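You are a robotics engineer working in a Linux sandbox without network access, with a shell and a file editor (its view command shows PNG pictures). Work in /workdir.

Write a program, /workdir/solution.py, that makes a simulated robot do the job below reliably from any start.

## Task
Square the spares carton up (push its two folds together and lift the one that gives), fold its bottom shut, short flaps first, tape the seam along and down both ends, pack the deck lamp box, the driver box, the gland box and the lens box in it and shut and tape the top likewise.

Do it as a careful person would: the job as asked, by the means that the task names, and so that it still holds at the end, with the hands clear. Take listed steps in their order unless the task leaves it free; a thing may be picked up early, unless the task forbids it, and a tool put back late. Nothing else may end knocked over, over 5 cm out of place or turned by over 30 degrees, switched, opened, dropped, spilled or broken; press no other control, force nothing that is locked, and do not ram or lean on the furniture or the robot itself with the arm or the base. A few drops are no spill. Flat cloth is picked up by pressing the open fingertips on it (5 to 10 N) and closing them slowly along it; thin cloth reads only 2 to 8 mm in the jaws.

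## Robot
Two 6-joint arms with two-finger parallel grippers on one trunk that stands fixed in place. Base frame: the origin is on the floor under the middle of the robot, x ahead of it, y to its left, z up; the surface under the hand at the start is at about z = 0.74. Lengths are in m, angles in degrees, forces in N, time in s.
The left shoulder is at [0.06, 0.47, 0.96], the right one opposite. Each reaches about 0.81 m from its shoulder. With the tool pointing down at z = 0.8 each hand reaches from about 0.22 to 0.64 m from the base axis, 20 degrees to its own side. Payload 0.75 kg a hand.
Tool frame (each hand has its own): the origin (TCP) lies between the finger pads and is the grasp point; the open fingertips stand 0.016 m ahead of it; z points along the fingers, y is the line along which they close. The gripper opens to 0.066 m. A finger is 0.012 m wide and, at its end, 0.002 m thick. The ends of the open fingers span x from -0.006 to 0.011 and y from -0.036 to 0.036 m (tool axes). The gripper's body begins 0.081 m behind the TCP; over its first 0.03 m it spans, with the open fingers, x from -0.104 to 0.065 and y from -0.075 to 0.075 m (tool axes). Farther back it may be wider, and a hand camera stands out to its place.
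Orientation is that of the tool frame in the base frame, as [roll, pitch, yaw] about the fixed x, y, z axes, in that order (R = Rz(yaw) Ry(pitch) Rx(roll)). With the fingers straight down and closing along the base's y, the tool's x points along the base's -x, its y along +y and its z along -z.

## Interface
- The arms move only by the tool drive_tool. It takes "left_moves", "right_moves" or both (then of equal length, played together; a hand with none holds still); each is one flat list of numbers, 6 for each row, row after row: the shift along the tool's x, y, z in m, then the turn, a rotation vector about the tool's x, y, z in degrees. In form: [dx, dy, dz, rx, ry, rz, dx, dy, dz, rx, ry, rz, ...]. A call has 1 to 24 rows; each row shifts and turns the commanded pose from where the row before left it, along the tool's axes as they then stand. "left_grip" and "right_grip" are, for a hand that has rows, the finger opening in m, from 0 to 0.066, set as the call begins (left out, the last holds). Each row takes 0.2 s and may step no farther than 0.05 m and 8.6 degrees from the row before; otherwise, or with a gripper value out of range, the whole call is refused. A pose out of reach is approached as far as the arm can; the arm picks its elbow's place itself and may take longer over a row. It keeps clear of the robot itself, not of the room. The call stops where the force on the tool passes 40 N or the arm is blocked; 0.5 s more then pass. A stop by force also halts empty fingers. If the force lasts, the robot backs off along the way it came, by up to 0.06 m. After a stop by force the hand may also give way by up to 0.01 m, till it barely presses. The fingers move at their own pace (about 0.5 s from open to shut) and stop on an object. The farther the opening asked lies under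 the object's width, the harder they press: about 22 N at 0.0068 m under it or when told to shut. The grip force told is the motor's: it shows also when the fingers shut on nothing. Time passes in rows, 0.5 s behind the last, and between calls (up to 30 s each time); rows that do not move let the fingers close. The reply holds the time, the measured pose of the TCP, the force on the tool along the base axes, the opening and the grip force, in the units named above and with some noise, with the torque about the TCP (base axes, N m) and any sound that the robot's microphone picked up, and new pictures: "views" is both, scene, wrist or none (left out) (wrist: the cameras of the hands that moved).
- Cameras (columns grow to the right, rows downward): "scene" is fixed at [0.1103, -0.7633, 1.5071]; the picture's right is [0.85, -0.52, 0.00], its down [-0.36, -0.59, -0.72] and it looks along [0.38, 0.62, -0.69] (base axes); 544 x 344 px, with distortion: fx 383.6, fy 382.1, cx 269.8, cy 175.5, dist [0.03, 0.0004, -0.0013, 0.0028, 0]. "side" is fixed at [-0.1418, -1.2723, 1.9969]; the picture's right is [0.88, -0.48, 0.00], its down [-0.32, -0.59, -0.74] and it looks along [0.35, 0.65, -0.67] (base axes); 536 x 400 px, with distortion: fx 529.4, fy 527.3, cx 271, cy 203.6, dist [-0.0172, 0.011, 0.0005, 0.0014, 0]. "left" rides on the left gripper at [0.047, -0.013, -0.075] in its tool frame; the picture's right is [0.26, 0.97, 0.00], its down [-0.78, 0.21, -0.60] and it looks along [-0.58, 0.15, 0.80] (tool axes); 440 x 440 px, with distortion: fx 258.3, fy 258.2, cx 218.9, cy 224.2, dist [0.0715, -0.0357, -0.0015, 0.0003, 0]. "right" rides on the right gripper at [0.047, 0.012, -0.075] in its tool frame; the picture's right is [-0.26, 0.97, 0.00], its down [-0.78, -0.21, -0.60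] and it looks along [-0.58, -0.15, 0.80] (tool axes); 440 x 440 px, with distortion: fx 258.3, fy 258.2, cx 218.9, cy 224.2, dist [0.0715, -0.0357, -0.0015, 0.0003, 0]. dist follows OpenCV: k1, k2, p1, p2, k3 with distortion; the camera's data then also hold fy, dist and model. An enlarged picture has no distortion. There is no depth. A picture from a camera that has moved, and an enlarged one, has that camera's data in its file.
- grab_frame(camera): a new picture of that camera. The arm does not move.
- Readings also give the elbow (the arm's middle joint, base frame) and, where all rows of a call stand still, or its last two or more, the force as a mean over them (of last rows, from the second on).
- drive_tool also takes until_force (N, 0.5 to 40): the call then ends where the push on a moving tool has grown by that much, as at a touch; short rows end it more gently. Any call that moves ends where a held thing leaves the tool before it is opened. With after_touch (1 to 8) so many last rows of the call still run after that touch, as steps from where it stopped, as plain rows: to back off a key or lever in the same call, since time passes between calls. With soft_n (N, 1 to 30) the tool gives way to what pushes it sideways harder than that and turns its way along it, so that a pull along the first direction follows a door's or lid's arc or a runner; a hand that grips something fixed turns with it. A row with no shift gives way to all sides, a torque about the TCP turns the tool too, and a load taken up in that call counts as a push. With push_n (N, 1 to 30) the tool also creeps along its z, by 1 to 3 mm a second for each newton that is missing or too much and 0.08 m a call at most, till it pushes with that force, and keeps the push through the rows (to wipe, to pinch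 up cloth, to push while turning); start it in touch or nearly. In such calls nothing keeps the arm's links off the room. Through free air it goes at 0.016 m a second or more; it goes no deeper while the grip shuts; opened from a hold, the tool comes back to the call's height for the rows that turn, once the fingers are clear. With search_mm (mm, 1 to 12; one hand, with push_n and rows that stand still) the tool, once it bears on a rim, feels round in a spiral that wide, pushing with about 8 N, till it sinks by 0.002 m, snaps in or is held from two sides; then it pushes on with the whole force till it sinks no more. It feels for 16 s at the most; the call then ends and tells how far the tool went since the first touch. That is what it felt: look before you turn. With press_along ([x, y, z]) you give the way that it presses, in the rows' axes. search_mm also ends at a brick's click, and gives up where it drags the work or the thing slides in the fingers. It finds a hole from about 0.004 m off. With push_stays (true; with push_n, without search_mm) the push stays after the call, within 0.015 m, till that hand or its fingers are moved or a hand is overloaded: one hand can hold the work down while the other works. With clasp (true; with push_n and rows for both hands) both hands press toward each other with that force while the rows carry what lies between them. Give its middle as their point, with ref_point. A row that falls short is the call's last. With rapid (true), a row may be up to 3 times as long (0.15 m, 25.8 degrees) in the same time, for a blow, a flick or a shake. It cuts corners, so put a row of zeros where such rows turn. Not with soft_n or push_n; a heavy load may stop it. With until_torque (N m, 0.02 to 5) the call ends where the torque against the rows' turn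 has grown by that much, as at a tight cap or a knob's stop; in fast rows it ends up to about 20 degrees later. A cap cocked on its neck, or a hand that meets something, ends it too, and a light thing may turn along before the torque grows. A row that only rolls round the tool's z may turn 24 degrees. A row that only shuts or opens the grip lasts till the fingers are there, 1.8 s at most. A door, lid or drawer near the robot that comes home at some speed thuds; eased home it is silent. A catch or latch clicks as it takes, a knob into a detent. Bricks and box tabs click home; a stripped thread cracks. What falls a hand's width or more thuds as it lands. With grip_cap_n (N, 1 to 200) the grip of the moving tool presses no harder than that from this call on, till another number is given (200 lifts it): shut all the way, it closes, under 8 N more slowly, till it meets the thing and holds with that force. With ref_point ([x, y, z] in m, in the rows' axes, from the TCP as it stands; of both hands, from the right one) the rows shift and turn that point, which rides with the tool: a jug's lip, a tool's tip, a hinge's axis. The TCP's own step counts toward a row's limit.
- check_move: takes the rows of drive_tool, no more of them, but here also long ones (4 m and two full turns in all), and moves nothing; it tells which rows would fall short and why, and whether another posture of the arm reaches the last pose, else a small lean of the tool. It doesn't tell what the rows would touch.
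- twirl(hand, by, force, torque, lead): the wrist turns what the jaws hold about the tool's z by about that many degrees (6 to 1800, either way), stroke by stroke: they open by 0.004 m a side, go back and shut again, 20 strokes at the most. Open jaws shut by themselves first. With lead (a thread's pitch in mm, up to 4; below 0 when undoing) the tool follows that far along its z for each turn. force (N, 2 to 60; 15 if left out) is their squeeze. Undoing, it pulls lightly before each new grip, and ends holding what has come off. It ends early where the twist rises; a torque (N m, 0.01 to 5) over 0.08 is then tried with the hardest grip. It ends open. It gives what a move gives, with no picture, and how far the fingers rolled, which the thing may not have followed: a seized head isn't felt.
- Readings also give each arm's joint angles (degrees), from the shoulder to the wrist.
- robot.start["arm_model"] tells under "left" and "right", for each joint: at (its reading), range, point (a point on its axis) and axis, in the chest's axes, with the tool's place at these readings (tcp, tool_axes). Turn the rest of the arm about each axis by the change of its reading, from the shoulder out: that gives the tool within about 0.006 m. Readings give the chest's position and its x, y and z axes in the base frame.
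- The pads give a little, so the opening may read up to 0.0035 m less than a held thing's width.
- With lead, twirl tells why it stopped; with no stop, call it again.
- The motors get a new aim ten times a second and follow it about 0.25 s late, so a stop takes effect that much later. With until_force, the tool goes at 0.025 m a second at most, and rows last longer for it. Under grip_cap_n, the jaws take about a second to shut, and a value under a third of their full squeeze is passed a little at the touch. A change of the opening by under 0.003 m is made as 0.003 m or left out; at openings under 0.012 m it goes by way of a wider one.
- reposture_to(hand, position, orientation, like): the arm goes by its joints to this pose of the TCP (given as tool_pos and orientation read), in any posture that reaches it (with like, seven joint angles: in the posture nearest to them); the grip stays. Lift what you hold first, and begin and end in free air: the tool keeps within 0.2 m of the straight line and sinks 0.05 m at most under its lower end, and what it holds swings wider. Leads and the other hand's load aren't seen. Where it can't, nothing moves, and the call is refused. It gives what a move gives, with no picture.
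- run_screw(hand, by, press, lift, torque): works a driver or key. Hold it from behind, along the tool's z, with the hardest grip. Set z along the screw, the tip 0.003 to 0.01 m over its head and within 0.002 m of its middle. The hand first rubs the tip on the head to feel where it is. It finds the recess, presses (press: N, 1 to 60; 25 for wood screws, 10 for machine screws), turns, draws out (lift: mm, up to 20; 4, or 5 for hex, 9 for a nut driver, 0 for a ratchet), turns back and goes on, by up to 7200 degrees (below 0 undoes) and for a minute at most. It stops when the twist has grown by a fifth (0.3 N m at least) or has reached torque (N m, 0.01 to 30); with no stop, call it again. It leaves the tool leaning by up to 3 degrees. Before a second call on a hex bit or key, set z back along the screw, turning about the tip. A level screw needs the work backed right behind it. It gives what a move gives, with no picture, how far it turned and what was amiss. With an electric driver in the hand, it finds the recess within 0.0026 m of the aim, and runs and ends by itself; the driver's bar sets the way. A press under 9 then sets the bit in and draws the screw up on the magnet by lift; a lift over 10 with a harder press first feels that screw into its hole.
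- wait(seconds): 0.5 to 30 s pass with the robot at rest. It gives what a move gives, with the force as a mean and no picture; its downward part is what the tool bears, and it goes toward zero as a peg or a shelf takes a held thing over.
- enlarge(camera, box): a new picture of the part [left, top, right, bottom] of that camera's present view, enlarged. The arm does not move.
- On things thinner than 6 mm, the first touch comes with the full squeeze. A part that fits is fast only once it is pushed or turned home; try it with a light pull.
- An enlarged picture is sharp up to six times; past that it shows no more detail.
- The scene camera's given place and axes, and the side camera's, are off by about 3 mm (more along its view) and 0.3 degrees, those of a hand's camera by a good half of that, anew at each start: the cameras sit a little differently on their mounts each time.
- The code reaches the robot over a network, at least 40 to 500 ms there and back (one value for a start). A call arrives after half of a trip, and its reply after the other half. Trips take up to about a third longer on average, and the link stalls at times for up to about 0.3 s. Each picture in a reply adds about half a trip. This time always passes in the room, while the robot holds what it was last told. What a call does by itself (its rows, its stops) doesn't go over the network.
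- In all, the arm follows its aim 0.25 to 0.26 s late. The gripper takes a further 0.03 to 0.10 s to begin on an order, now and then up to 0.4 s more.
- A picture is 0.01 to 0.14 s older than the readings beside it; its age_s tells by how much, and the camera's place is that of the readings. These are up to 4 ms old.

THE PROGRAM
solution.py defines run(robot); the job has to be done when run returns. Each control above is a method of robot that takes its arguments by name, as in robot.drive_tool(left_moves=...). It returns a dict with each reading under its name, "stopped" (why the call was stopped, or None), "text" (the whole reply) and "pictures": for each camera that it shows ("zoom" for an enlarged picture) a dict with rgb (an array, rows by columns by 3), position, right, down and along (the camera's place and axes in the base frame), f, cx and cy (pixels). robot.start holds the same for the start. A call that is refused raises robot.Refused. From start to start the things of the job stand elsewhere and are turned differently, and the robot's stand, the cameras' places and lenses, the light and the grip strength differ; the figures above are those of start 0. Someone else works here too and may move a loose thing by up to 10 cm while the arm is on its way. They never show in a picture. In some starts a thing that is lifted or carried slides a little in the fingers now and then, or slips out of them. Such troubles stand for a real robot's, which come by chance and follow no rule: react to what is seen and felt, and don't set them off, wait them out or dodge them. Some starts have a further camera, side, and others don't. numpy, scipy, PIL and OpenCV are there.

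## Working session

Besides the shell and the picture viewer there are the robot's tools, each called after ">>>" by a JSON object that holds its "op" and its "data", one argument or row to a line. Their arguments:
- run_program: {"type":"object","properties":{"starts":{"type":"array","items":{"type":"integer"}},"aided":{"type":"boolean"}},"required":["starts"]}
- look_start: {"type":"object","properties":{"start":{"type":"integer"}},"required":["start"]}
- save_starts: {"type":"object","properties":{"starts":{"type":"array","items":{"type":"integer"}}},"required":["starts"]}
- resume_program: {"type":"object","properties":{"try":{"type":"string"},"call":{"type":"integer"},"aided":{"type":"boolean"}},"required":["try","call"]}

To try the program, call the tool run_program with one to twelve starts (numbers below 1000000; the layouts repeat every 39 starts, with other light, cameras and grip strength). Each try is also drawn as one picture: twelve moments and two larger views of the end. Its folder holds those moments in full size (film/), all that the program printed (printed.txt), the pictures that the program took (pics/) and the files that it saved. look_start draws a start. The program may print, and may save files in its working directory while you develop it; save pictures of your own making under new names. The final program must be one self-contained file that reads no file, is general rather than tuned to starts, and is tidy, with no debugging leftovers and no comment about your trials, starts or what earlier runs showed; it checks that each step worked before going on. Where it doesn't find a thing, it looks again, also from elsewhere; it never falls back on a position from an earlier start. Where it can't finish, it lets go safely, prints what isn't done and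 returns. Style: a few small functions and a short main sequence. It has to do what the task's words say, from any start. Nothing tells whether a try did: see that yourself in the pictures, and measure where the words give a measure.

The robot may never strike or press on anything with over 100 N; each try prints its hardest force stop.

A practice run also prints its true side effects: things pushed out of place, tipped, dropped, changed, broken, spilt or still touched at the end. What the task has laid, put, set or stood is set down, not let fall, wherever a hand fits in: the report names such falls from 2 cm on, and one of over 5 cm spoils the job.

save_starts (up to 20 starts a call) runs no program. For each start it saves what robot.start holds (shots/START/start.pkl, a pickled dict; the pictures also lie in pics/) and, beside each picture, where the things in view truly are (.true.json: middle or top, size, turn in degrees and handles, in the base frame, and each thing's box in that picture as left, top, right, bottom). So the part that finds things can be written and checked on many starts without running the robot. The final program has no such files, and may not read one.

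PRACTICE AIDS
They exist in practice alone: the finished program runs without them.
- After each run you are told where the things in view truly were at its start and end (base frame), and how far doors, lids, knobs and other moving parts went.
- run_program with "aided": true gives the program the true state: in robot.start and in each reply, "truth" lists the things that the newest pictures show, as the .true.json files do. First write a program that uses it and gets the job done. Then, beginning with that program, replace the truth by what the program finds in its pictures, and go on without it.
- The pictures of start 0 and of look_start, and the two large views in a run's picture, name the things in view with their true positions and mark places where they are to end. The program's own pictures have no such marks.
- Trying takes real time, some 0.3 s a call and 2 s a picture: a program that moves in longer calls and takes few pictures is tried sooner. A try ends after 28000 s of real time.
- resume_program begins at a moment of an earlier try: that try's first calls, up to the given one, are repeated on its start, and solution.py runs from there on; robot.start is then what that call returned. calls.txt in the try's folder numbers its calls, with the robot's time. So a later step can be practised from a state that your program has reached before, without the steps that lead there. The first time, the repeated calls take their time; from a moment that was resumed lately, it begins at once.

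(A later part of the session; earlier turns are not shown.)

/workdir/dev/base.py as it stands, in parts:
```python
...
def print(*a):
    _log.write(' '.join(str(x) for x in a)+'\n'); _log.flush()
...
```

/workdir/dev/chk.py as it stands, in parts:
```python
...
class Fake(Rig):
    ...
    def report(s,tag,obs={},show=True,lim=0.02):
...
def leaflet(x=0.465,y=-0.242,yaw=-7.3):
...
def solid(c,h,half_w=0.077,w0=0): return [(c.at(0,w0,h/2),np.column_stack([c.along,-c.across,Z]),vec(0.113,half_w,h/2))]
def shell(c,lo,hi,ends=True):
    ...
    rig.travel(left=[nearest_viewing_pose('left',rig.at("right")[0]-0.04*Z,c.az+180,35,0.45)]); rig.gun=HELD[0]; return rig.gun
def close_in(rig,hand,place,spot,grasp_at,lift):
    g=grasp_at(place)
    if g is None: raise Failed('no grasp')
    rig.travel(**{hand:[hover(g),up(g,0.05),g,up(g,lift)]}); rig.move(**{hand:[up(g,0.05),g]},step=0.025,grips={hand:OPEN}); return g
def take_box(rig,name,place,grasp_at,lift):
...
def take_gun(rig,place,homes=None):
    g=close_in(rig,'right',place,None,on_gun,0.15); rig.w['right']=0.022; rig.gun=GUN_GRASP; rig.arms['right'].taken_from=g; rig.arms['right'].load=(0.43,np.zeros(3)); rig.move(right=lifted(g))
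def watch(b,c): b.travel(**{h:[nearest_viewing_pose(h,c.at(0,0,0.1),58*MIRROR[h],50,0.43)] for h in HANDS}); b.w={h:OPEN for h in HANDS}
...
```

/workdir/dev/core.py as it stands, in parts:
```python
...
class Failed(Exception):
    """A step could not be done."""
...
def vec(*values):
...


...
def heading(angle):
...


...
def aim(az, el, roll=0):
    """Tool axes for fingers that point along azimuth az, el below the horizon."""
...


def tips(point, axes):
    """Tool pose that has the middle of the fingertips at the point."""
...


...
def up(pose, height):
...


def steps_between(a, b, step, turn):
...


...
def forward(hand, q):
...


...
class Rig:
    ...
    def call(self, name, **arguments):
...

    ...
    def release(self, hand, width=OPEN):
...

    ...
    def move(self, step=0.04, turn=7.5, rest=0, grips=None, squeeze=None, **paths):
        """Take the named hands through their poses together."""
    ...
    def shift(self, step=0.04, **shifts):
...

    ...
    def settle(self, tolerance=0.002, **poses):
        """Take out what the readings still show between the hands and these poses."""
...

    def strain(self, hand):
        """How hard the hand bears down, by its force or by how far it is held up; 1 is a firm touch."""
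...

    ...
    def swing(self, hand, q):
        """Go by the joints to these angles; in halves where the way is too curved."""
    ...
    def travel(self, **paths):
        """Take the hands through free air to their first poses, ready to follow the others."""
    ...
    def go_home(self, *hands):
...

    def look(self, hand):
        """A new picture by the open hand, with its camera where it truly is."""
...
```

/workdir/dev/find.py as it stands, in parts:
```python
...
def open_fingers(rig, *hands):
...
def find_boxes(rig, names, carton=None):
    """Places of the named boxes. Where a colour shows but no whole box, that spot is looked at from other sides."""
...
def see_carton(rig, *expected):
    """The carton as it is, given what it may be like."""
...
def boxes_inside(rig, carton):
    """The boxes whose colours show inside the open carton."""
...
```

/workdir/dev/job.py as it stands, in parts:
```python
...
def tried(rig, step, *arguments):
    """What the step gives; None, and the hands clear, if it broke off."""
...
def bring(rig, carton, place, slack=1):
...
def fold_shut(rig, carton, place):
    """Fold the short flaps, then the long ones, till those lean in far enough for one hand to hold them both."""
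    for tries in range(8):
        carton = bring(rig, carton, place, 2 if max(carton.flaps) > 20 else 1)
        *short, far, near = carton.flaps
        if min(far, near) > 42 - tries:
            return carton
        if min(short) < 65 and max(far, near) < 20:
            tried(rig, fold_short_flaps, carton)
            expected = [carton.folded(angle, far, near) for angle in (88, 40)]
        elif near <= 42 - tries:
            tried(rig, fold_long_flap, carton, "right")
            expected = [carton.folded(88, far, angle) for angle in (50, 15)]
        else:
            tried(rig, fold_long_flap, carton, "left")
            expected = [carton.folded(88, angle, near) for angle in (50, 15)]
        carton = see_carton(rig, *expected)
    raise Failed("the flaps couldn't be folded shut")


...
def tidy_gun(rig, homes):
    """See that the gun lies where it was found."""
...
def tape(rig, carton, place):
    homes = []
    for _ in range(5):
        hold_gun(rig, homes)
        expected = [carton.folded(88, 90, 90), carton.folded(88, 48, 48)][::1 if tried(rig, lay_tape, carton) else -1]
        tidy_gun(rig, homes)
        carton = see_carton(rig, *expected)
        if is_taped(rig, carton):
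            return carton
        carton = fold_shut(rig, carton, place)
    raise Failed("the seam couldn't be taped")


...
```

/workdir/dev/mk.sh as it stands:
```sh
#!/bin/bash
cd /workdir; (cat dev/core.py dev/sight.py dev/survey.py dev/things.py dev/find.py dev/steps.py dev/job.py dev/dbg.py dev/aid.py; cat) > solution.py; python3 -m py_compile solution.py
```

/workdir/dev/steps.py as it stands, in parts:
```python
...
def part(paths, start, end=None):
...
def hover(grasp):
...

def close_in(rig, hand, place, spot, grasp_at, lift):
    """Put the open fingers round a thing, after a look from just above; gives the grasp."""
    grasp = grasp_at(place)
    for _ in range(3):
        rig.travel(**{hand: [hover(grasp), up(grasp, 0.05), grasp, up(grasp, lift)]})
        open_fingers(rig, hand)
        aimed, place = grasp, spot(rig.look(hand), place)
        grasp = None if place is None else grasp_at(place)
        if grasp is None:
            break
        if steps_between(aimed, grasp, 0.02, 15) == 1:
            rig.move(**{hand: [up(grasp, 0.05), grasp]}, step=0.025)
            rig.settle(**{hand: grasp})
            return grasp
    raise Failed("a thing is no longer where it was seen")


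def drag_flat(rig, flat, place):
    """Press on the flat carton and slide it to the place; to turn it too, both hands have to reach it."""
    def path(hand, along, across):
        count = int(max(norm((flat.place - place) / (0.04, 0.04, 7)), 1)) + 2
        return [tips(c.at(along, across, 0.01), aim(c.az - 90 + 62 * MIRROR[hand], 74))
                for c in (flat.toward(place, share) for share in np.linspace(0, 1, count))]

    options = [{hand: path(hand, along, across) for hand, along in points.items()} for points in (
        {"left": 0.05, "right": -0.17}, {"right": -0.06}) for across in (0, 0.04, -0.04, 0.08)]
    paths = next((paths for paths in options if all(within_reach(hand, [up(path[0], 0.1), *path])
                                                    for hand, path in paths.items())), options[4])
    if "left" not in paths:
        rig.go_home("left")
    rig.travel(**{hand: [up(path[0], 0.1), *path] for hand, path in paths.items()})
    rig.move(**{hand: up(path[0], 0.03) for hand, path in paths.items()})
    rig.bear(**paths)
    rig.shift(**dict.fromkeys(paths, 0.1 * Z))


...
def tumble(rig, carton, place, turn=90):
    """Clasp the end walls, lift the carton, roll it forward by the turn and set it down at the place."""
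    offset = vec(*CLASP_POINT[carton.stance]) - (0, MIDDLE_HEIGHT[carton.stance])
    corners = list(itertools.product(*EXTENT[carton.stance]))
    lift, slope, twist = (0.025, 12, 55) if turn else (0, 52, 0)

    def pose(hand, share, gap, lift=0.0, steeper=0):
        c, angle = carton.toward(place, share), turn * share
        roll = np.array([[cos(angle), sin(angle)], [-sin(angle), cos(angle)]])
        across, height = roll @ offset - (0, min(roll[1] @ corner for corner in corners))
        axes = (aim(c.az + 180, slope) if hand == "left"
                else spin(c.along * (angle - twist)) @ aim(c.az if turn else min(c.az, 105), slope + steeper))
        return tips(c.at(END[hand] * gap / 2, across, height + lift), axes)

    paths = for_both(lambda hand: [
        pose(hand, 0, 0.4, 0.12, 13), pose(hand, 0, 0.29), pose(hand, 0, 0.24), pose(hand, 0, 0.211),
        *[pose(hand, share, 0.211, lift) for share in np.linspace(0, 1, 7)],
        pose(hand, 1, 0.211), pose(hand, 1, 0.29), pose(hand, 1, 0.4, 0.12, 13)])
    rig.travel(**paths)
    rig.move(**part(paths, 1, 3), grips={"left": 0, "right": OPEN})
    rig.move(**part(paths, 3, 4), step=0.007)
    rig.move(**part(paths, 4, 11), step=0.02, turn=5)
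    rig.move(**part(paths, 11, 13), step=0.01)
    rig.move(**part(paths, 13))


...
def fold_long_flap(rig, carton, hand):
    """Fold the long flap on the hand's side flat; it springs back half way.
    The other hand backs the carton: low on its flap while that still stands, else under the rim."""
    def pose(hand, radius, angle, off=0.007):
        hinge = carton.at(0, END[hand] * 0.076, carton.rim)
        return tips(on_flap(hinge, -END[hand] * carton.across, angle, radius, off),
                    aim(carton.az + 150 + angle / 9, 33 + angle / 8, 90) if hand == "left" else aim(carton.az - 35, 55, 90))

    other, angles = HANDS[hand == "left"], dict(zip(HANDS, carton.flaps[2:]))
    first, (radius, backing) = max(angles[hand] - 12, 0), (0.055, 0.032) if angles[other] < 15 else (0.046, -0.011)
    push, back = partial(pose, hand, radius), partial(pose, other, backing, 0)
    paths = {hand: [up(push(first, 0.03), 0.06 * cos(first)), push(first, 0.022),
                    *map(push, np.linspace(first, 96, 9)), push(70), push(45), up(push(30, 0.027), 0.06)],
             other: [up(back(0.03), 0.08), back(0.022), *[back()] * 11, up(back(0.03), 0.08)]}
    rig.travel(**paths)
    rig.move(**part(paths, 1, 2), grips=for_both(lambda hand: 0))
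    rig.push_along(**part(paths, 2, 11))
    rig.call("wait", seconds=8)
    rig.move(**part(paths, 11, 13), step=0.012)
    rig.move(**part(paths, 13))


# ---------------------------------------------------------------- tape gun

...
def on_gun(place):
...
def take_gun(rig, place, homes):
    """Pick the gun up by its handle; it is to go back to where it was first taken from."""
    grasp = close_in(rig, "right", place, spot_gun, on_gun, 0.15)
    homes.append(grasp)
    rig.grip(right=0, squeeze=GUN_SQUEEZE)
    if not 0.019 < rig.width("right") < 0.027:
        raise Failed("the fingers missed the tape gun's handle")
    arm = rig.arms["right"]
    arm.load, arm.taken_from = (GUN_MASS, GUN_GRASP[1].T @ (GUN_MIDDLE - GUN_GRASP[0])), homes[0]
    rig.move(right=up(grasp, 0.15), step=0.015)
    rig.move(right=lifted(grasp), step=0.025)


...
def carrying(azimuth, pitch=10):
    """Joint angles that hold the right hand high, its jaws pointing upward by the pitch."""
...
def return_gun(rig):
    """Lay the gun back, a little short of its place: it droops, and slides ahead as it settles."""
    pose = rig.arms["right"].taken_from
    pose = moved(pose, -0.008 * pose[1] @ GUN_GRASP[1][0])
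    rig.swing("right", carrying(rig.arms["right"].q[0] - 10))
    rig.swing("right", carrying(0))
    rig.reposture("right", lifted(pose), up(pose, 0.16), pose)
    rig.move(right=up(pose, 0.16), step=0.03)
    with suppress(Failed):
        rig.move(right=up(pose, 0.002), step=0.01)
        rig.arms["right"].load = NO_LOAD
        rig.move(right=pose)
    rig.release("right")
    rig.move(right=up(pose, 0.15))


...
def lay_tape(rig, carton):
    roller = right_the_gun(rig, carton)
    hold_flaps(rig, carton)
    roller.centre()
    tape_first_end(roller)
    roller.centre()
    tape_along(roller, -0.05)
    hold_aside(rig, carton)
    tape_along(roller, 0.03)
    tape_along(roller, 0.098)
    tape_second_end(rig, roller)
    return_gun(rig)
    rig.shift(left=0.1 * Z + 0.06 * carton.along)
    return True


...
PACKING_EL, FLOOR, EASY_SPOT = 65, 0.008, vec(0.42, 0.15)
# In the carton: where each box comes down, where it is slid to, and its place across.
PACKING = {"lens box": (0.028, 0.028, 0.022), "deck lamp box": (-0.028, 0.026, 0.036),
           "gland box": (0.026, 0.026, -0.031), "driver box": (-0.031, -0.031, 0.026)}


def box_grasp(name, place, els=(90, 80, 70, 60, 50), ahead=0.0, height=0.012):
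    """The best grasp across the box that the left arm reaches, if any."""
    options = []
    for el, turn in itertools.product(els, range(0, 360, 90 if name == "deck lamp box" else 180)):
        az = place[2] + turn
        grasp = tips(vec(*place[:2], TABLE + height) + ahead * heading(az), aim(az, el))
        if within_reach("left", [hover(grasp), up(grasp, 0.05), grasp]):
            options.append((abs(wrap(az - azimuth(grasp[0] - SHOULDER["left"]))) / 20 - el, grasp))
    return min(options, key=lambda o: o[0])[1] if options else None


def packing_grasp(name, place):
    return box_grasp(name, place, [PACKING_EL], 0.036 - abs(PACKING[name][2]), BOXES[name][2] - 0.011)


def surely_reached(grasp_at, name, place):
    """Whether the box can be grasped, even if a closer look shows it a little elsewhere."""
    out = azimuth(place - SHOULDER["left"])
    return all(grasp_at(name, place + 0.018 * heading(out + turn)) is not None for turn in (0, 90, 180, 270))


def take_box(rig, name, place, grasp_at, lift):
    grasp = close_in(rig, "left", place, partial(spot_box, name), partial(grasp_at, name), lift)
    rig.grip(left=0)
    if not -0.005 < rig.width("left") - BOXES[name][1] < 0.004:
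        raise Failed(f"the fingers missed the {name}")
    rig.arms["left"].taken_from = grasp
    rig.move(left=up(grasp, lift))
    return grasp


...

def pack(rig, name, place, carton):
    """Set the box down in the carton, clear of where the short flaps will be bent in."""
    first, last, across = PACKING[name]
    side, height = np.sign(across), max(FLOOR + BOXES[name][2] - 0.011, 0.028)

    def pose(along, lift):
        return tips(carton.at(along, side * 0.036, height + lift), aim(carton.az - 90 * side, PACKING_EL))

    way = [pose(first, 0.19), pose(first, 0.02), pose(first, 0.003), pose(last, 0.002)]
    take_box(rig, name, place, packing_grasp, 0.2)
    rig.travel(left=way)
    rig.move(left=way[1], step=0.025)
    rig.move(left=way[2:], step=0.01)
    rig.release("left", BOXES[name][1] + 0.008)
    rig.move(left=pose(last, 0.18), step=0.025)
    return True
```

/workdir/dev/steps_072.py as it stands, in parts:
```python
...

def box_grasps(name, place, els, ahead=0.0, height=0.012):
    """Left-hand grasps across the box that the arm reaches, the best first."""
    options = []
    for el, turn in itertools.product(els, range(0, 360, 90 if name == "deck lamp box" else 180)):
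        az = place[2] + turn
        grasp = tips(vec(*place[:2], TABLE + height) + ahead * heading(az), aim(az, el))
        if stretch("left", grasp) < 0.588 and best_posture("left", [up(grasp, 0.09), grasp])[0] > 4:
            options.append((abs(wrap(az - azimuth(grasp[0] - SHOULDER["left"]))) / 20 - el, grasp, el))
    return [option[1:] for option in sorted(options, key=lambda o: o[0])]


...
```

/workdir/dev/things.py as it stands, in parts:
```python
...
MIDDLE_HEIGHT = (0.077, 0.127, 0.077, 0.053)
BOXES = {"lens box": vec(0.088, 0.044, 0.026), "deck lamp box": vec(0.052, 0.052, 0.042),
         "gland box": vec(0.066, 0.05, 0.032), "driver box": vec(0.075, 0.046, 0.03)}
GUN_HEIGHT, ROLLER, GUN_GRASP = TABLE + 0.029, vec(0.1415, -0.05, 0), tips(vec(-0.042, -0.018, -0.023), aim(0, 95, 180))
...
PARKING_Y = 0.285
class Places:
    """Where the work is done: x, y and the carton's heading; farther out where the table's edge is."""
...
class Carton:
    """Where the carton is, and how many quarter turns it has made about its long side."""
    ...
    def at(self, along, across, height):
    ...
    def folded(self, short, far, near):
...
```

View /workdir/pics/t.png

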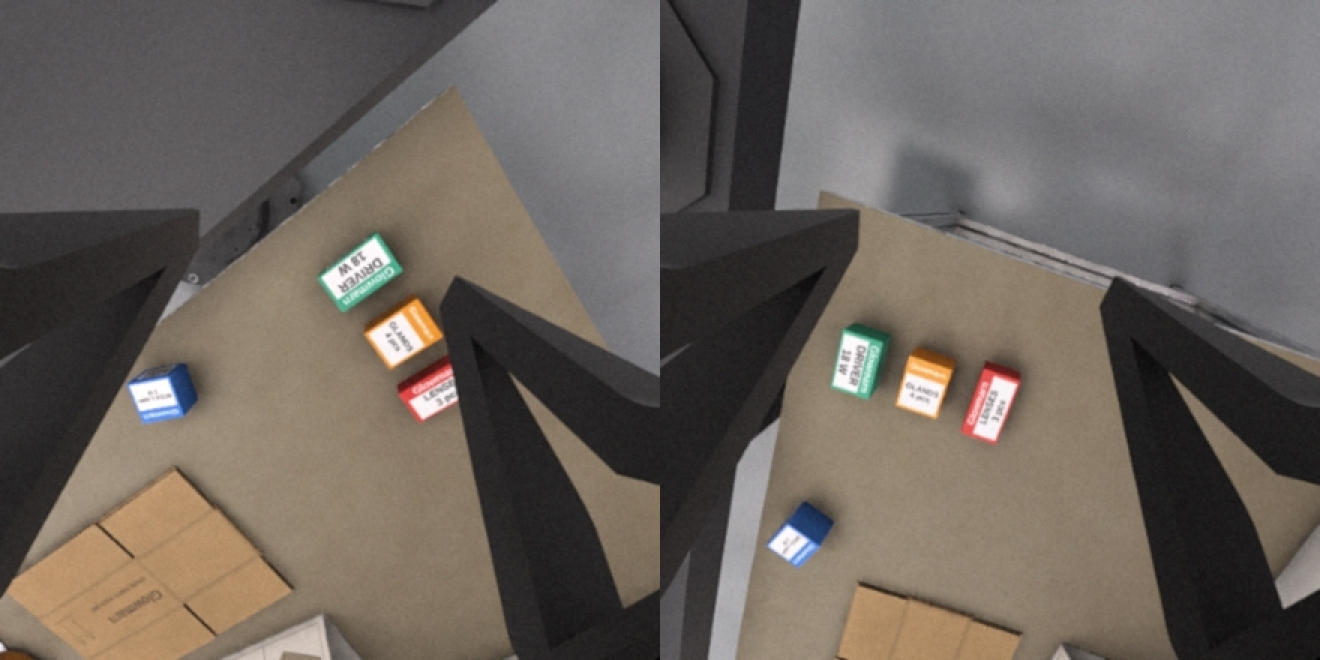

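```bash
cd /workdir/dev; python3 - <<'EOF'
import re
def sub(f,a,b):
    s=open(f).read(); assert s.count(a)==1,(f,a,s.count(a)); open(f,'w').write(s.replace(a,b))
s=open('steps.py').read()
a=s.index('def close_in'); b=s.index('def drag_flat')
s=s[:a]+'''def close_in(rig, hand, place, spot, grasps_at, lift):
    """Put the open fingers round a thing, after a look from just above; gives the grasp."""
    grasps = grasps_at(place)
    for _ in range(3):
        if not grasps:
            break
        aimed = grasps[0]
        rig.travel(**{hand: [hover(aimed), up(aimed, 0.05), aimed, up(aimed, lift)]})
        open_fingers(rig, hand)
        place = spot(rig.look(hand), place)
        grasps = [] if place is None else grasps_at(place)
        for grasp in grasps:
            if steps_between(aimed, grasp, 0.02, 15) == 1:
                rig.move(**{hand: [up(grasp, 0.05), grasp]}, step=0.025)
                rig.settle(**{hand: grasp})
                return grasp
    raise Failed("a thing is no longer where it was seen")


'''+s[b:]
open('steps.py','w').write(s)
sub('steps.py','close_in(rig, "right", place, spot_gun, on_gun, 0.15)','close_in(rig, "right", place, spot_gun, lambda place: [on_gun(place)], 0.15)')
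sub('steps.py','''def box_grasp(name, place, els=(90, 80, 70, 60, 50), ahead=0.0, height=0.012):
    """The best grasp across the box that the left arm reaches, if any."""''','''def box_grasps(name, place, els=(90, 80, 70, 60, 50), ahead=0.0, height=0.012):
    """The grasps across the box that the left arm reaches, the best first."""''')
sub('steps.py','    return min(options, key=lambda o: o[0])[1] if options else None\n\n\ndef packing_grasp(name, place):\n    return box_grasp(','    return [grasp for _, grasp in sorted(options, key=lambda o: o[0])]\n\n\ndef packing_grasps(name, place):\n    return box_grasps(')
sub('steps.py','def surely_reached(grasp_at, name, place):','def surely_reached(grasps_at, name, place):')
sub('steps.py','all(grasp_at(name, place + 0.018 * heading(out + turn)) is not None for','all(grasps_at(name, place + 0.018 * heading(out + turn)) for')
sub('steps.py','''def take_box(rig, name, place, grasp_at, lift):
    grasp = close_in(rig, "left", place, partial(spot_box, name), partial(grasp_at, name), lift)''','''def take_box(rig, name, place, grasps_at, lift):
    grasp = close_in(rig, "left", place, partial(spot_box, name), partial(grasps_at, name), lift)''')
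for f in ('steps.py','job.py'):
    s=open(f).read(); s=re.sub(r'\bbox_grasp\b','box_grasps',s); s=re.sub(r'\bpacking_grasp\b','packing_grasps',s); open(f,'w').write(s)
# carry
sub('steps.py','if turn else (0, 52, 0)','if turn else (0, 58, 10)')
sub('steps.py','aim(c.az if turn else min(c.az, 105), slope + steeper))','aim(c.az if turn else min(c.az, place[2] + 6), slope + steeper))')
# long flap
sub('steps.py','''    rig.call("wait", seconds=8)
    rig.move(**part(paths, 11, 13), step=0.012)
    rig.move(**part(paths, 13))
''','''    rig.call("wait", seconds=8)
    borne = rig.strain(hand).max() > 0.7
    rig.move(**part(paths, 11, 13), step=0.012)
    rig.move(**part(paths, 13))
    return borne
''')
sub('steps.py','''    """Fold the long flap on the hand's side flat; it springs back half way.
    The other hand backs the carton: low on its flap while that still stands, else under the rim."""''','''    """Fold the long flap on the hand's side flat; it springs back half way. Tells whether it was felt there.
    The other hand backs the carton: low on its flap while that still stands, else under the rim."""''')
sub('job.py','''            tried(rig, fold_long_flap, carton, "right")
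            expected = [carton.folded(88, far, angle) for angle in (50, 15)]
        else:
            tried(rig, fold_long_flap, carton, "left")
            expected = [carton.folded(88, angle, near) for angle in (50, 15)]
''','''            angles = [50] if tried(rig, fold_long_flap, carton, "right") else [near, 25]
            expected = [carton.folded(88, far, angle) for angle in angles]
        else:
            angles = [50] if tried(rig, fold_long_flap, carton, "left") else [far, 25]
            expected = [carton.folded(88, angle, near) for angle in angles]
''')
# tape
sub('steps.py','''    rig.shift(left=0.1 * Z + 0.06 * carton.along)
    return True
''','''    rig.shift(left=0.1 * Z + 0.06 * carton.along)
''')
sub('job.py','''        expected = [carton.folded(88, 90, 90), carton.folded(88, 48, 48)][::1 if tried(rig, lay_tape, carton) else -1]
        tidy_gun(rig, homes)
        carton = see_carton(rig, *expected)
''','''        tried(rig, lay_tape, carton)
        tidy_gun(rig, homes)
        carton = see_carton(rig, carton.folded(88, 90, 90), carton.folded(88, 48, 48))
''')
sub('steps.py','''    rig.swing("right", carrying(rig.arms["right"].q[0] - 10))
    rig.swing("right", carrying(0))
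''','''    if q[4] < 0:
        way = [*np.linspace(q, carrying(q[0] * 0.75), 12), *np.linspace(carrying(q[0] * 0.75), carrying(0), 8)]
        rig.move(right=[forward("right", each) for each in way], step=0.03)
''')
sub('steps.py','''    pose = rig.arms["right"].taken_from
    pose = moved''','''    pose, q = rig.arms["right"].taken_from, rig.arms["right"].q
    pose = moved''')
# packing
sub('steps.py','''PACKING = {"lens box": (0.028, 0.028, 0.022), "deck lamp box": (-0.028, 0.026, 0.036),
           "gland box": (0.026, 0.026, -0.031), "driver box": (-0.031, -0.031, 0.026)}''','''PACKING = {"lens box": (0.028, 0.028, 0.02), "gland box": (-0.028, 0.029, 0.031),
           "driver box": (-0.031, -0.031, 0.026), "deck lamp box": (0.021, 0.021, -0.038)}''')
sub('things.py','''BOXES = {"lens box": vec(0.088, 0.044, 0.026), "deck lamp box": vec(0.052, 0.052, 0.042),
         "gland box": vec(0.066, 0.05, 0.032), "driver box": vec(0.075, 0.046, 0.03)}''','''BOXES = {"lens box": vec(0.088, 0.044, 0.026), "gland box": vec(0.066, 0.05, 0.032),
         "driver box": vec(0.075, 0.046, 0.03), "deck lamp box": vec(0.052, 0.052, 0.042)}''')
sub('steps.py','''    way = [pose(first, 0.19), pose(first, 0.02), pose(first, 0.003), pose(last, 0.002)]''','''    way = [pose(first, 0.19), pose(first, 0.03), pose(first, 0.011), pose(last, 0.011), pose(last, 0.002)]''')
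sub('steps.py','''    rig.move(left=way[2:], step=0.01)
    rig.release("left", BOXES''','''    rig.move(left=way[2:], step=0.01)
    if rig.at("left")[0][2] > way[-1][0][2] + leeway_up:
        raise Failed(f"the {name} doesn't go down in the carton")
    rig.release("left", BOXES''')
EOF
grep -n "def pack_boxes" -A 20 job.py
```

```text
152:def pack_boxes(rig, carton, places):
153-    rig.go_home("right")
154-    missing = list(BOXES)
155-    for _ in range(3):
156-        for name in missing:
157-            for _ in range(5):
158-                boxes = find_boxes(rig, [name], carton)
159-                if name in boxes and not surely_reached(packing_grasps, name, boxes[name]):
160-                    tried(rig, park, name, find_boxes(rig, missing[missing.index(name):], carton) | boxes, places)
161-                elif name not in boxes or tried(rig, pack, name, boxes[name], carton):
162-                    break
163-        inside = boxes_inside(rig, carton)
164-        missing, carton = [name for name in BOXES if name not in inside], see_carton(rig, carton)
165-        if not missing:
166-            return carton
167-    raise Failed(f"the {' and the '.join(missing)} couldn't be packed")
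```

```bash
cd /workdir; grep -h -B3 -i "left the\|slipped\|leaves\|no longer hold\|lost" runs/0[6-8]*/log.txt | grep -v "box#" | cut -c1-210 | grep -i "left the\|slipped\|leaves\|lost\|>#" | head -70
```

```text
 >#69 t134 park driver box
#75 L[363,78,851] e[0,0,0] F[0,0,-2] w0 stopped in row 4 (left hand): the held thing left the tool; the commanded pose is now the measured one |  c[0.388,-0.272,0.742] y-120 t0
  CLEAR a move was cut short (stopped in row 4 (left hand): the held thing left the tool; the commanded pose is now the measured one)
 >#100 t192 park lens box
#105 L[425,57,854] e[0,0,0] F[-1,0,-2] w0 stopped in row 3 (left hand): the held thing left the tool; the commanded pose is now the measured one | 
  CLEAR a move was cut short (stopped in row 3 (left hand): the held thing left the tool; the commanded pose is now the measured one)
 >#192 t386 lay_tape
#220 L[347,-71,973] e[0,0,0] F[2,-4,0] w3 stopped in row 6 (left hand): the held thing left the tool; the commanded pose is now the measured one | bbf 7 fbf 33 lbf 87 rbf 85 rw 90 c[0.201,-0.113,0.877] y-78 t92
  CLEAR a move was cut short (stopped in row 6 (left hand): the held thing left the tool; the commanded pose is now the measured one)
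 >#83 t152 park driver box
#88 L[510,48,851] e[0,0,0] F[-6,5,-1] w0 stopped in row 3 (left hand): the held thing left the tool; the commanded pose is now the measured one | 
  CLEAR a move was cut short (stopped in row 3 (left hand): the held thing left the tool; the commanded pose is now the measured one)
 >#242 t457 take_gun
#250 R[493,-611,902] e[0,0,0] F[1,0,-1] w23 stopped in row 11 (right hand): the held thing left the tool; the commanded pose is now the measured one | bbf 53 fbf 53 lbf 89 lw 92 rbf 89 c[0.291,-0.144,0.866] y-5
  CLEAR a move was cut short (stopped in row 11 (right hand): the held thing left the tool; the commanded pose is now the measured one)
 >#225 t361 lay_tape
#229 jump R[522,-384,1077] e[0,0,0] F[0,0,0] w0 stopped (right hand): the held thing left the tool; the commanded pose is now the measured one | bbf 52 fbf 51 lbf 87 rbf 88 rw 89 c[0.282,-0.139,0.866] y-62 t90
  CLEAR a move was cut short (stopped (right hand): the held thing left the tool; the commanded pose is now the measured one)
 >#202 t358 take_gun
#209 R[461,-554,894] e[0,0,0] F[-2,1,-1] w0 stopped in row 10 (right hand): the held thing left the tool; the commanded pose is now the measured one | bbf 53 fbf 51 lbf 87 rbf 87 rw 90 c[0.316,-0.148,0.866] y-5
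  CLEAR a move was cut short (stopped in row 10 (right hand): the held thing left the tool; the commanded pose is now the measured one)
 >#325 t615 pack lens box
#330 L[585,287,922] e[0,0,0] F[1,0,0] w0 stopped in row 6 (left hand): the held thing left the tool; the commanded pose is now the measured one | bbf 90 fbf 90 lbf 90 rw 90 c[0.473,0.054,0.792] y-80 t90
  CLEAR a move was cut short (stopped in row 6 (left hand): the held thing left the tool; the commanded pose is now the measured one)
 >#193 t348 lay_tape
#197 jump R[512,-388,1113] e[0,0,0] F[0,-2,-3] w0 stopped (right hand): the held thing left the tool; the commanded pose is now the measured one | bbf 52 fbf 51 lbf 87 rbf 88 rw 90 c[0.279,-0.131,0.866] y-64 t9
  CLEAR a move was cut short (stopped (right hand): the held thing left the tool; the commanded pose is now the measured one)
 >#35 t64 park driver box
#41 L[291,249,847] e[0,0,0] F[0,-1,0] w0 stopped in row 3 (left hand): the held thing left the tool; the commanded pose is now the measured one |  c[0.326,-0.15,0.742] y-110 t0
  CLEAR a move was cut short (stopped in row 3 (left hand): the held thing left the tool; the commanded pose is now the measured one)
 >#497 t943 pack lens box
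#502 L[442,282,939] e[0,0,0] F[-1,0,0] w0 stopped in row 7 (left hand): the held thing left the tool; the commanded pose is now the measured one | bbf 90 fbf 90 lbf 90 rw 90 c[0.407,0.046,0.792] y-81 t90
  CLEAR a move was cut short (stopped in row 7 (left hand): the held thing left the tool; the commanded pose is now the measured one)
 >#178 t337 take_gun
#187 R[373,-604,1069] e[0,0,0] F[1,-1,2] w0 stopped in row 6 (right hand): the held thing left the tool; the commanded pose is now the measured one | bbf 53 fbf 52 lbf 88 lw 89 rbf 88 c[0.254,-0.152,0.866] y-65
  CLEAR a move was cut short (stopped in row 6 (right hand): the held thing left the tool; the commanded pose is now the measured one)
 >#199 t387 lay_tape
#204 jump R[471,-400,1107] e[0,0,0] F[0,0,-3] w5 stopped (right hand): the held thing left the tool; the commanded pose is now the measured one | bbf 53 fbf 52 lbf 88 rbf 88 rw 89 c[0.254,-0.152,0.866] y-65 t90
  CLEAR a move was cut short (stopped (right hand): the held thing left the tool; the commanded pose is now the measured one)
 >#396 t702 <lambda>
#403 R[424,-677,943] e[0,0,0] F[2,0,2] w0 stopped in row 5 (right hand): the held thing left the tool; the commanded pose is now the measured one | bbf 53 fbf 50 lbf 87 lw 90 rbf 87 c[0.287,-0.146,0.866] y-61 t
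  CLEAR a move was cut short (stopped in row 5 (right hand): the held thing left the tool; the commanded pose is now the measured one)
 >#533 t967 <lambda>
#549 R[356,-699,784] e[0,0,0] F[1,1,0] w0 stopped in row 24 (right hand): the held thing left the tool; the commanded pose is now the measured one | bbf 53 fbf 50 lbf 87 lw 90 rbf 87 c[0.287,-0.146,0.866] y-61 
 >#561 t1032 <lambda>
#579 R[357,-698,805] e[0,0,0] F[0,0,-1] w0 stopped in row 23 (right hand): the held thing left the tool; the commanded pose is now the measured one | bbf 53 fbf 50 lbf 87 lw 90 rbf 87 c[0.287,-0.146,0.866] y-61
 >#259 t583 return_gun
#263 jump R[477,-477,1239] e[0,0,0] F[-1,0,0] w0 stopped (right hand): the held thing left the tool; the commanded pose is now the measured one |  c[0.434,-0.148,0.746] y-101 t2
  CLEAR a move was cut short (stopped (right hand): the held thing left the tool; the commanded pose is now the measured one)
 >#49 t85 take_gun
#54 R[517,-553,896] e[0,0,0] F[-2,1,-2] w22 stopped in row 10 (right hand): the held thing left the tool; the commanded pose is now the measured one |  c[0.452,-0.204,0.742] y-111 t0
  CLEAR a move was cut short (stopped in row 10 (right hand): the held thing left the tool; the commanded pose is now the measured one)
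 >#123 t256 fetch_gun
#136 R[317,-629,1071] e[0,0,0] F[2,-1,1] w0 stopped in row 22 (right hand): the held thing left the tool; the commanded pose is now the measured one |  c[0.451,-0.19,0.742] y-116 t0
 >#245 t544 fetch_gun
#258 R[505,-624,782] e[0,0,0] F[3,-1,0] w35 stopped in row 2 (right hand): the held thing left the tool; the commanded pose is now the measured one |  c[0.444,-0.165,0.742] y-111 t0
  CLEAR a move was cut short (stopped in row 2 (right hand): the held thing left the tool; the commanded pose is now the measured one)
 >#327 t745 fetch_gun
#340 R[286,-663,1014] e[0,0,0] F[1,0,1] w0 stopped in row 11 (right hand): the held thing left the tool; the commanded pose is now the measured one |  c[0.444,-0.165,0.742] y-111 t0
#248 jump R[478,-458,1239] e[0,0,0] F[0,0,0] w0 stopped (right hand): the held thing left the tool; the commanded pose is now the measured one | bbf 90 fbf 90 lbf 90 rbf 90 rw 90 c[0.249,-0.164,0.866] y-66 t90
  CLEAR a move was cut short (stopped (right hand): the held thing left the tool; the commanded pose is now the measured one)
 >#67 t102 park deck lamp box
#74 L[362,-44,849] e[0,0,0] F[2,-3,0] w0 stopped in row 3 (left hand): the held thing left the tool; the commanded pose is now the measured one |  c[0.272,-0.229,0.742] y-87 t0
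  CLEAR a move was cut short (stopped in row 3 (left hand): the held thing left the tool; the commanded pose is now the measured one)
```

```bash
cd /workdir; for f in runs/07[89]*/log.txt runs/08*/log.txt; do grep -B6 "held thing left" $f | grep ">#\|held thing left" | grep -v CLEAR | sed 's/e\[0,0,0\]//; s/: the held thing.*//' | cut -c1-110 | tr '\n' ' ' | sed "s|^|${f:5:12} |"; grep -q "held thing left" $f && echo; done; cat runs/078*/printed.txt | head -20
```

```text
078_start0/l  >#216 t342 take_gun  >#225 t361 lay_tape #229 jump R[522,-384,1077]  F[0,0,0] w0 stopped (right hand) 
078_start13/  >#181 t321 fold_long_flaps  >#202 t358 take_gun #209 R[461,-554,894]  F[-2,1,-1] w0 stopped in row 10 (right hand)  >#325 t615 pack lens box #330 L[585,287,922]  F[1,0,0] w0 stopped in row 6 (left hand) 
078_start14/  >#184 t327 take_gun  >#193 t348 lay_tape #197 jump R[512,-388,1113]  F[0,-2,-3] w0 stopped (right hand) 
078_start42/  >#35 t64 park driver box #41 L[291,249,847]  F[0,-1,0] w0 stopped in row 3 (left hand)  >#490 t932 pack lens box  >#497 t943 pack lens box #502 L[442,282,939]  F[-1,0,0] w0 stopped in row 7 (left hand) 
078_start45/  >#158 t300 fold_long_flaps  >#178 t337 take_gun #187 R[373,-604,1069]  F[1,-1,2] w0 stopped in row 6 (right hand)  >#189 t363 take_gun  >#199 t387 lay_tape #204 jump R[471,-400,1107]  F[0,0,-3] w5 stopped (right hand) 
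080_start0/l  >#390 t689 take_gun  >#396 t702 <lambda> #403 R[424,-677,943]  F[2,0,2] w0 stopped in row 5 (right hand)  >#533 t967 <lambda> #549 R[356,-699,784]  F[1,1,0] w0 stopped in row 24 (right hand)  >#561 t1032 <lambda> #579 R[357,-698,805]  F[0,0,-1] w0 stopped in row 23 (right hand) 
081_start13/  >#253 t566 take_gun  >#259 t583 return_gun #263 jump R[477,-477,1239]  F[-1,0,0] w0 stopped (right hand) 
081_start20/  >#49 t85 take_gun #54 R[517,-553,896]  F[-2,1,-2] w22 stopped in row 10 (right hand)  >#123 t256 fetch_gun #136 R[317,-629,1071]  F[2,-1,1] w0 stopped in row 22 (right hand)  >#245 t544 fetch_gun #258 R[505,-624,782]  F[3,-1,0] w35 stopped in row 2 (right hand)  >#327 t745 fetch_gun #340 R[286,-663,1014]  F[1,0,1] w0 stopped in row 11 (right hand) 
082_start134 #248 jump R[478,-458,1239]  F[0,0,0] w0 stopped (right hand) 
082_start135  >#46 t70 park driver box  >#56 t88 park lens box  >#67 t102 park deck lamp box #74 L[362,-44,849]  F[2,-3,0] w0 stopped in row 3 (left hand) 
Broke off: a move was cut short (stopped (right hand): the held thing left the tool; the commanded pose is now the measured one).
Broke off: the tape gun wasn't found.
Broke off: a thing is no longer where it was seen.
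Broke off: the tape gun wasn't found.
Broke off: the tape gun wasn't found.
Broke off: a move was cut short (stopped in row 10 (right hand): the held thing left the tool; the commanded pose is now the measured one).
Broke off: a move was cut short (stopped in row 6 (left hand): the held thing left the tool; the commanded pose is now the measured one).
Broke off: a move was cut short (stopped (right hand): the held thing left the tool; the commanded pose is now the measured one).
Broke off: a thing is no longer where it was seen.
Broke off: a thing is no longer where it was seen.
Broke off: a thing is no longer where it was seen.
Broke off: a thing is no longer where it was seen.
Broke off: the fingers missed the gland box.
Broke off: a thing is no longer where it was seen.
Broke off: a thing is no longer where it was seen.
Broke off: a thing is no longer where it was seen.
Broke off: a thing is no longer where it was seen.
Broke off: a thing is no longer where it was seen.
Broke off: a thing is no longer where it was seen.
Broke off: a thing is no longer where it was seen.
```

```bash
cd /workdir/dev; python3 - <<'EOF'
def sub(f,a,b):
    s=open(f).read(); assert s.count(a)==1,(f,a,s.count(a)); open(f,'w').write(s.replace(a,b))
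sub('things.py','''BOXES = {"lens box": vec(0.088, 0.044, 0.026), "gland box": vec(0.066, 0.05, 0.032),
         "driver box": vec(0.075, 0.046, 0.03), "deck lamp box": vec(0.052, 0.052, 0.042)}''','''BOXES = {"deck lamp box": vec(0.052, 0.052, 0.042), "driver box": vec(0.075, 0.046, 0.03),
         "gland box": vec(0.066, 0.05, 0.032), "lens box": vec(0.088, 0.044, 0.026)}''')
s=open('steps.py').read()
a=s.index('# In the carton: where each box'); b=s.index('def box_grasps')
s=s[:a]+'''# In the carton: each box's place along and across, and how far along it first pushes the one before it.
PACKING = {"deck lamp box": (0.027, -0.038, 0), "driver box": (-0.031, 0.024, 0),
           "gland box": (0.029, 0.031, -0.064), "lens box": (-0.028, 0.022, 0)}


'''+s[b:]
s=s.replace('0.036 - abs(PACKING[name][2])','0.036 - abs(PACKING[name][1])')
a=s.index('def pack(rig')
s=s[:a]+'''def pack(rig, name, place, carton):
    """Set the box down in the carton, clear of where the short flaps will be bent in."""
    along, across, push = PACKING[name]
    side, height = np.sign(across), max(FLOOR + BOXES[name][2] - 0.011, 0.028)

    def pose(lift, shift=0.0):
        return tips(carton.at(along + shift, side * 0.036, height + lift), aim(carton.az - 90 * side, PACKING_EL))

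    way = [pose(0.19), pose(0.03), pose(0.011), pose(0.011, push), pose(0.011), pose(0.002)]
    take_box(rig, name, place, packing_grasps, 0.2)
    rig.travel(left=way)
    rig.move(left=way[1], step=0.025)
    rig.move(left=way[2:], step=0.01)
    if rig.at("left")[0][2] > way[-1][0][2] + 0.009:
        raise Failed(f"the {name} doesn't go down in the carton")
    rig.release("left", BOXES[name][1] + 0.008)
    rig.move(left=pose(0.18), step=0.025)
    return True
'''
open('steps.py','w').write(s)
s=open('job.py').read()
a=s.index('def pack_boxes')
s=s[:a]+'''def pack_box(rig, name, waiting, carton, places):
    """Pack a box, if it is found on the table; one that lies badly for that is first stood by the left arm."""
    for _ in range(6):
        carton = bring(rig, carton, places.packing, 1.3)
        rig.go_home("right")
        boxes = find_boxes(rig, [name], carton)
        if name not in boxes:
            break
        if not surely_reached(packing_grasps, name, boxes[name]):
            tried(rig, park, name, find_boxes(rig, waiting, carton) | boxes, places)
            continue
        packed, carton = tried(rig, pack, name, boxes[name], carton), see_carton(rig, carton)
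        if packed:
            break
    return carton


def pack_boxes(rig, carton, places):
    missing = list(BOXES)
    for _ in range(3):
        for i, name in enumerate(missing):
            carton = pack_box(rig, name, missing[i:], carton, places)
        rig.go_home("right")
        inside = boxes_inside(rig, carton)
        missing = [name for name in BOXES if name not in inside]
        if not missing:
            return carton
    raise Failed(f"the {' and the '.join(missing)} couldn't be packed")
'''
open('job.py','w').write(s)
s=open('chk.py').read()
s=s.replace("""def close_in(rig,hand,place,spot,grasp_at,lift):
    g=grasp_at(place)
    if g is None: raise Failed('no grasp')""","""def close_in(rig,hand,place,spot,grasp_at,lift):
    g=grasp_at(place)
    if not g: raise Failed('no grasp')
    g=g[0]""")
open('chk.py','w').write(s)
EOF
cat > /tmp/c8.py <<'EOF'
exec(open('/workdir/dev/chk.py').read())
for e in (0.17,0.3):
  P=Places(e)
  for d in ((0,0,0),(-0.014,0,3),(0.014,-0.02,-3)):
    c=Carton(3,*P.packing+d); b=Fake()
    for i,n in enumerate(BOXES):
        watch(b,c); b.go_home('right'); b.S=[]; b.notes=[]; b.k=0
        try: pack(b,n,vec(P.parking[0]+0.08*i,PARKING_Y,90),c)
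        except Failed as x: print('FAILED',x)
        r=b.report('',{'sh':shell(c,0.005,0.18)},show=False)
        print(e,d,n,{k:round(v[0]*1e3) for k,v in r.items() if v[0]<0.010})
  for st in (1,3):
   for d in ((0,0,0),(-0.02,0,-4),(0.02,0.02,5)):
    c=Carton(st,*P.taping+d,0,88,88,50,50); b=Fake(); take_gun(b,vec(0.45,-0.6,-10))
    _rg=return_gun
    def return_gun(r): r.S=[]; r.notes=[]; r.k=0; r.t=0; _rg(r)
    lay_tape(b,c); return_gun=_rg
    b.report('gun %s %s'%(st,d),{'c':solid(c,c.rim),**({'leaf':leaflet()} if e<0.19 else {})},lim=0.03)
EOF
python3 /tmp/c8.py
```

```text
0.17 (0, 0, 0) deck lamp box {'Lhand-platform': 5, 'Lhand-sh': 5}
0.17 (0, 0, 0) driver box {'Lhand-sh': -4}
0.17 (0, 0, 0) gland box {'Lhand-sh': -3}
0.17 (0, 0, 0) lens box {'Lhand-sh': -4}
0.17 (-0.014, 0, 3) deck lamp box {'Lhand-platform': 5, 'Lhand-sh': 5}
0.17 (-0.014, 0, 3) driver box {'Lhand-sh': -4}
0.17 (-0.014, 0, 3) gland box {'Lhand-sh': -3}
0.17 (-0.014, 0, 3) lens box {'Lhand-sh': -4}
0.17 (0.014, -0.02, -3) deck lamp box {'Lhand-platform': 5, 'Lhand-sh': 5}
0.17 (0.014, -0.02, -3) driver box {'Lhand-sh': -4}
0.17 (0.014, -0.02, -3) gland box {'Lhand-sh': -3}
0.17 (0.014, -0.02, -3) lens box {'Lhand-sh': -4}Traceback (most recent call last):
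  File "/tmp/c8.py", line 14, in <module>
    c=Carton(st,*P.taping+d,0,88,88,50,50); b=Fake(); take_gun(b,vec(0.45,-0.6,-10))
                                                      ~~~~~~~~^^^^^^^^^^^^^^^^^^^^^^
  File "<string>", line 93, in take_gun
  File "<string>", line 89, in close_in
  File "<string>", line 14, in hover
IndexError: invalid index to scalar variable.
```

```bash
cd /workdir/dev; sed -i "s/g=close_in(rig,'right',place,None,on_gun,0.15)/g=close_in(rig,'right',place,None,lambda p:[on_gun(p)],0.15)/" chk.py; python3 /tmp/c8.py | grep gun; grep -n "== pack_boxes\|== bring\|== fold_shut\|== tape" /workdir/runs/082_start146/log.txt /workdir/runs/082_start139/log.txt
```

```text
gun 1 (0, 0, 0) t23 l joint 15@1; l reach 23@1; Ltip-c -25@1; Lhand-c 5@1; r joint 6@5; Rtip-table 5@5; gun-table -3@4 jump r k2 [-22.  30. -41.  -1. 116. 168.]
/workdir/runs/082_start146/log.txt:38:== bring after call 144 t 240.5
/workdir/runs/082_start146/log.txt:41:== fold_shut after call 153 t 255.6
/workdir/runs/082_start146/log.txt:46:== tape after call 184 t 314.4
/workdir/runs/082_start146/log.txt:66:== bring after call 279 t 513.6
/workdir/runs/082_start146/log.txt:69:== pack_boxes after call 288 t 528.0
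/workdir/runs/082_start146/log.txt:89:== bring after call 351 t 638.1
/workdir/runs/082_start146/log.txt:92:== fold_shut after call 360 t 654.1
/workdir/runs/082_start146/log.txt:97:== tape after call 391 t 712.6
/workdir/runs/082_start139/log.txt:32:== bring after call 127 t 215.4
/workdir/runs/082_start139/log.txt:35:== fold_shut after call 136 t 231.9
/workdir/runs/082_start139/log.txt:40:== tape after call 167 t 290.5
/workdir/runs/082_start139/log.txt:60:== bring after call 266 t 491.2
/workdir/runs/082_start139/log.txt:63:== pack_boxes after call 275 t 506.2
/workdir/runs/082_start139/log.txt:84:== bring after call 343 t 621.0
/workdir/runs/082_start139/log.txt:87:== fold_shut after call 352 t 637.4
/workdir/runs/082_start139/log.txt:92:== tape after call 385 t 696.5Traceback (most recent call last):
  File "/tmp/c8.py", line 17, in <module>
    lay_tape(b,c); return_gun=_rg
    ~~~~~~~~^^^^^
  File "<string>", line 402, in lay_tape
  File "<string>", line 368, in tape_first_end
  File "<string>", line 101, in _go2
  File "<string>", line 213, in go
  File "<string>", line 37, in move
  File "<string>", line 300, in move
Failed: a place is out of the right arm's reach
```

```bash
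cd /workdir/dev; cat > /tmp/c9.py <<'EOF'
exec(open('/workdir/dev/chk.py').read())
_rg=return_gun
def return_gun(r):
    global main
    main=r.report('',obs,show=False); _rg(r)
for e in (0.17,0.3):
  P=Places(e)
  for st in (1,3):
   for d in ((0,0,0),(-0.02,0,-3),(0.02,0,3),(0.02,0,-3),(-0.02,0,3),(0,0.035,0),(0,-0.035,0),(0,0,6),(0,0,-6)):
    c=Carton(st,*P.taping+d,0,88,88,50,50); b=Fake(); take_gun(b,vec(0.45,-0.6,-10)); b.S=[]; b.k=0
    obs={**({'leaf':leaflet()} if e<0.19 else {})}
    try: lay_tape(b,c)
    except Failed as x: print(e,st,d,'FAILED',x,b.k); continue
    r=b.report('',{'c':solid(c,c.rim),**obs},show=False)
    print(e,st,d,{k:(round(v[0]*1e3),v[1]) for k,v in main.items() if v[0]<0.008},{k:(round(v[0]*1e3),v[1]) for k,v in r.items() if v[0]<0.03 and v[1]<3 and k[0] not in 'lL' or '/' in k and v[0]<0.03})
EOF
python3 /tmp/c9.py
```

```text
0.17 1 (0, 0, 0) {'r joint': (7, 1)} {}
0.17 1 (-0.02, 0, -3) FAILED a place is out of the right arm's reach 14
0.17 1 (0.02, 0, 3) {'r joint': (7, 1), 'gun-leaf': (5, 8)} {}
0.17 1 (0.02, 0, -3) FAILED a place is out of the left arm's reach 19
0.17 1 (-0.02, 0, 3) {'r joint': (7, 1)} {}
0.17 1 (0, 0.035, 0) {'r joint': (7, 1), 'Larm/gun': (6, 30)} {}
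0.17 1 (0, -0.035, 0) FAILED a place is out of the left arm's reach 19
0.17 1 (0, 0, 6) {'r joint': (7, 1)} {}
0.17 1 (0, 0, -6) FAILED a place is out of the left arm's reach 19
0.17 3 (0, 0, 0) {'r joint': (4, 14), 'Rhand-platform': (6, 23), 'gun-table': (1, 8), 'gun-leaf': (3, 8)} {}
0.17 3 (-0.02, 0, -3) {'r joint': (-4, 10), 'Rhand-platform': (-13, 14), 'gun-table': (1, 12), 'gun-platform': (7, 30)} {}
0.17 3 (0.02, 0, 3) {'r joint': (7, 1), 'Rtip-leaf': (-1, 8), 'Rhand-platform': (6, 23), 'gun-table': (1, 9), 'gun-leaf': (-20, 8)} {}
0.17 3 (0.02, 0, -3) FAILED a place is out of the left arm's reach 19
0.17 3 (-0.02, 0, 3) {'r joint': (3, 14), 'Rhand-platform': (6, 23), 'gun-table': (1, 9), 'gun-platform': (-17, 30)} {}
0.17 3 (0, 0.035, 0) {'r joint': (6, 9), 'Rhand-platform': (6, 23), 'gun-table': (1, 9), 'gun-leaf': (7, 8)} {}
0.17 3 (0, -0.035, 0) FAILED a place is out of the left arm's reach 19
0.17 3 (0, 0, 6) {'r joint': (7, 1), 'Rtip-leaf': (4, 8), 'Rhand-platform': (6, 23), 'gun-table': (1, 10), 'gun-platform': (-9, 30), 'gun-leaf': (-19, 8)} {}
0.17 3 (0, 0, -6) FAILED a place is out of the left arm's reach 19
0.3 1 (0, 0, 0) {'r joint': (7, 1)} {}
0.3 1 (-0.02, 0, -3) {'r joint': (7, 1)} {}
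0.3 1 (0.02, 0, 3) {'r joint': (7, 1)} {}
0.3 1 (0.02, 0, -3) FAILED a place is out of the left arm's reach 19
0.3 1 (-0.02, 0, 3) {'r joint': (7, 1)} {}
0.3 1 (0, 0.035, 0) {'r joint': (7, 1)} {}
0.3 1 (0, -0.035, 0) {'l reach': (0, 19), 'r joint': (7, 1)} {}
0.3 1 (0, 0, 6) {'r joint': (7, 1)} {}
0.3 1 (0, 0, -6) FAILED a place is out of the left arm's reach 19
0.3 3 (0, 0, 0) {'r joint': (7, 1), 'Rhand-platform': (6, 23), 'gun-table': (1, 14)} {}
0.3 3 (-0.02, 0, -3) {'r joint': (7, 1), 'Rhand-platform': (6, 23), 'gun-table': (1, 8)} {}
0.3 3 (0.02, 0, 3) {'r joint': (7, 1), 'gun-table': (1, 10)} {}
0.3 3 (0.02, 0, -3) {'l joint': (2, 20), 'l reach': (5, 19), 'r joint': (7, 1), 'gun-table': (1, 8)} {}
0.3 3 (-0.02, 0, 3) {'r joint': (7, 1), 'Rhand-platform': (6, 23), 'gun-table': (1, 9), 'gun-platform': (7, 30)} {}
0.3 3 (0, 0.035, 0) {'r joint': (7, 1), 'Rhand-platform': (6, 23), 'gun-table': (1, 14)} {}
0.3 3 (0, -0.035, 0) {'l joint': (4, 20), 'r joint': (7, 1), 'Rhand-platform': (6, 23), 'gun-table': (1, 8)} {}
0.3 3 (0, 0, 6) {'r joint': (7, 1), 'Rhand-platform': (6, 23), 'gun-table': (1, 8)} {}
0.3 3 (0, 0, -6) {'l joint': (3, 20), 'l reach': (8, 19), 'r joint': (7, 1), 'gun-table': (1, 8), 'Larm/gun': (5, 30)} {}
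```

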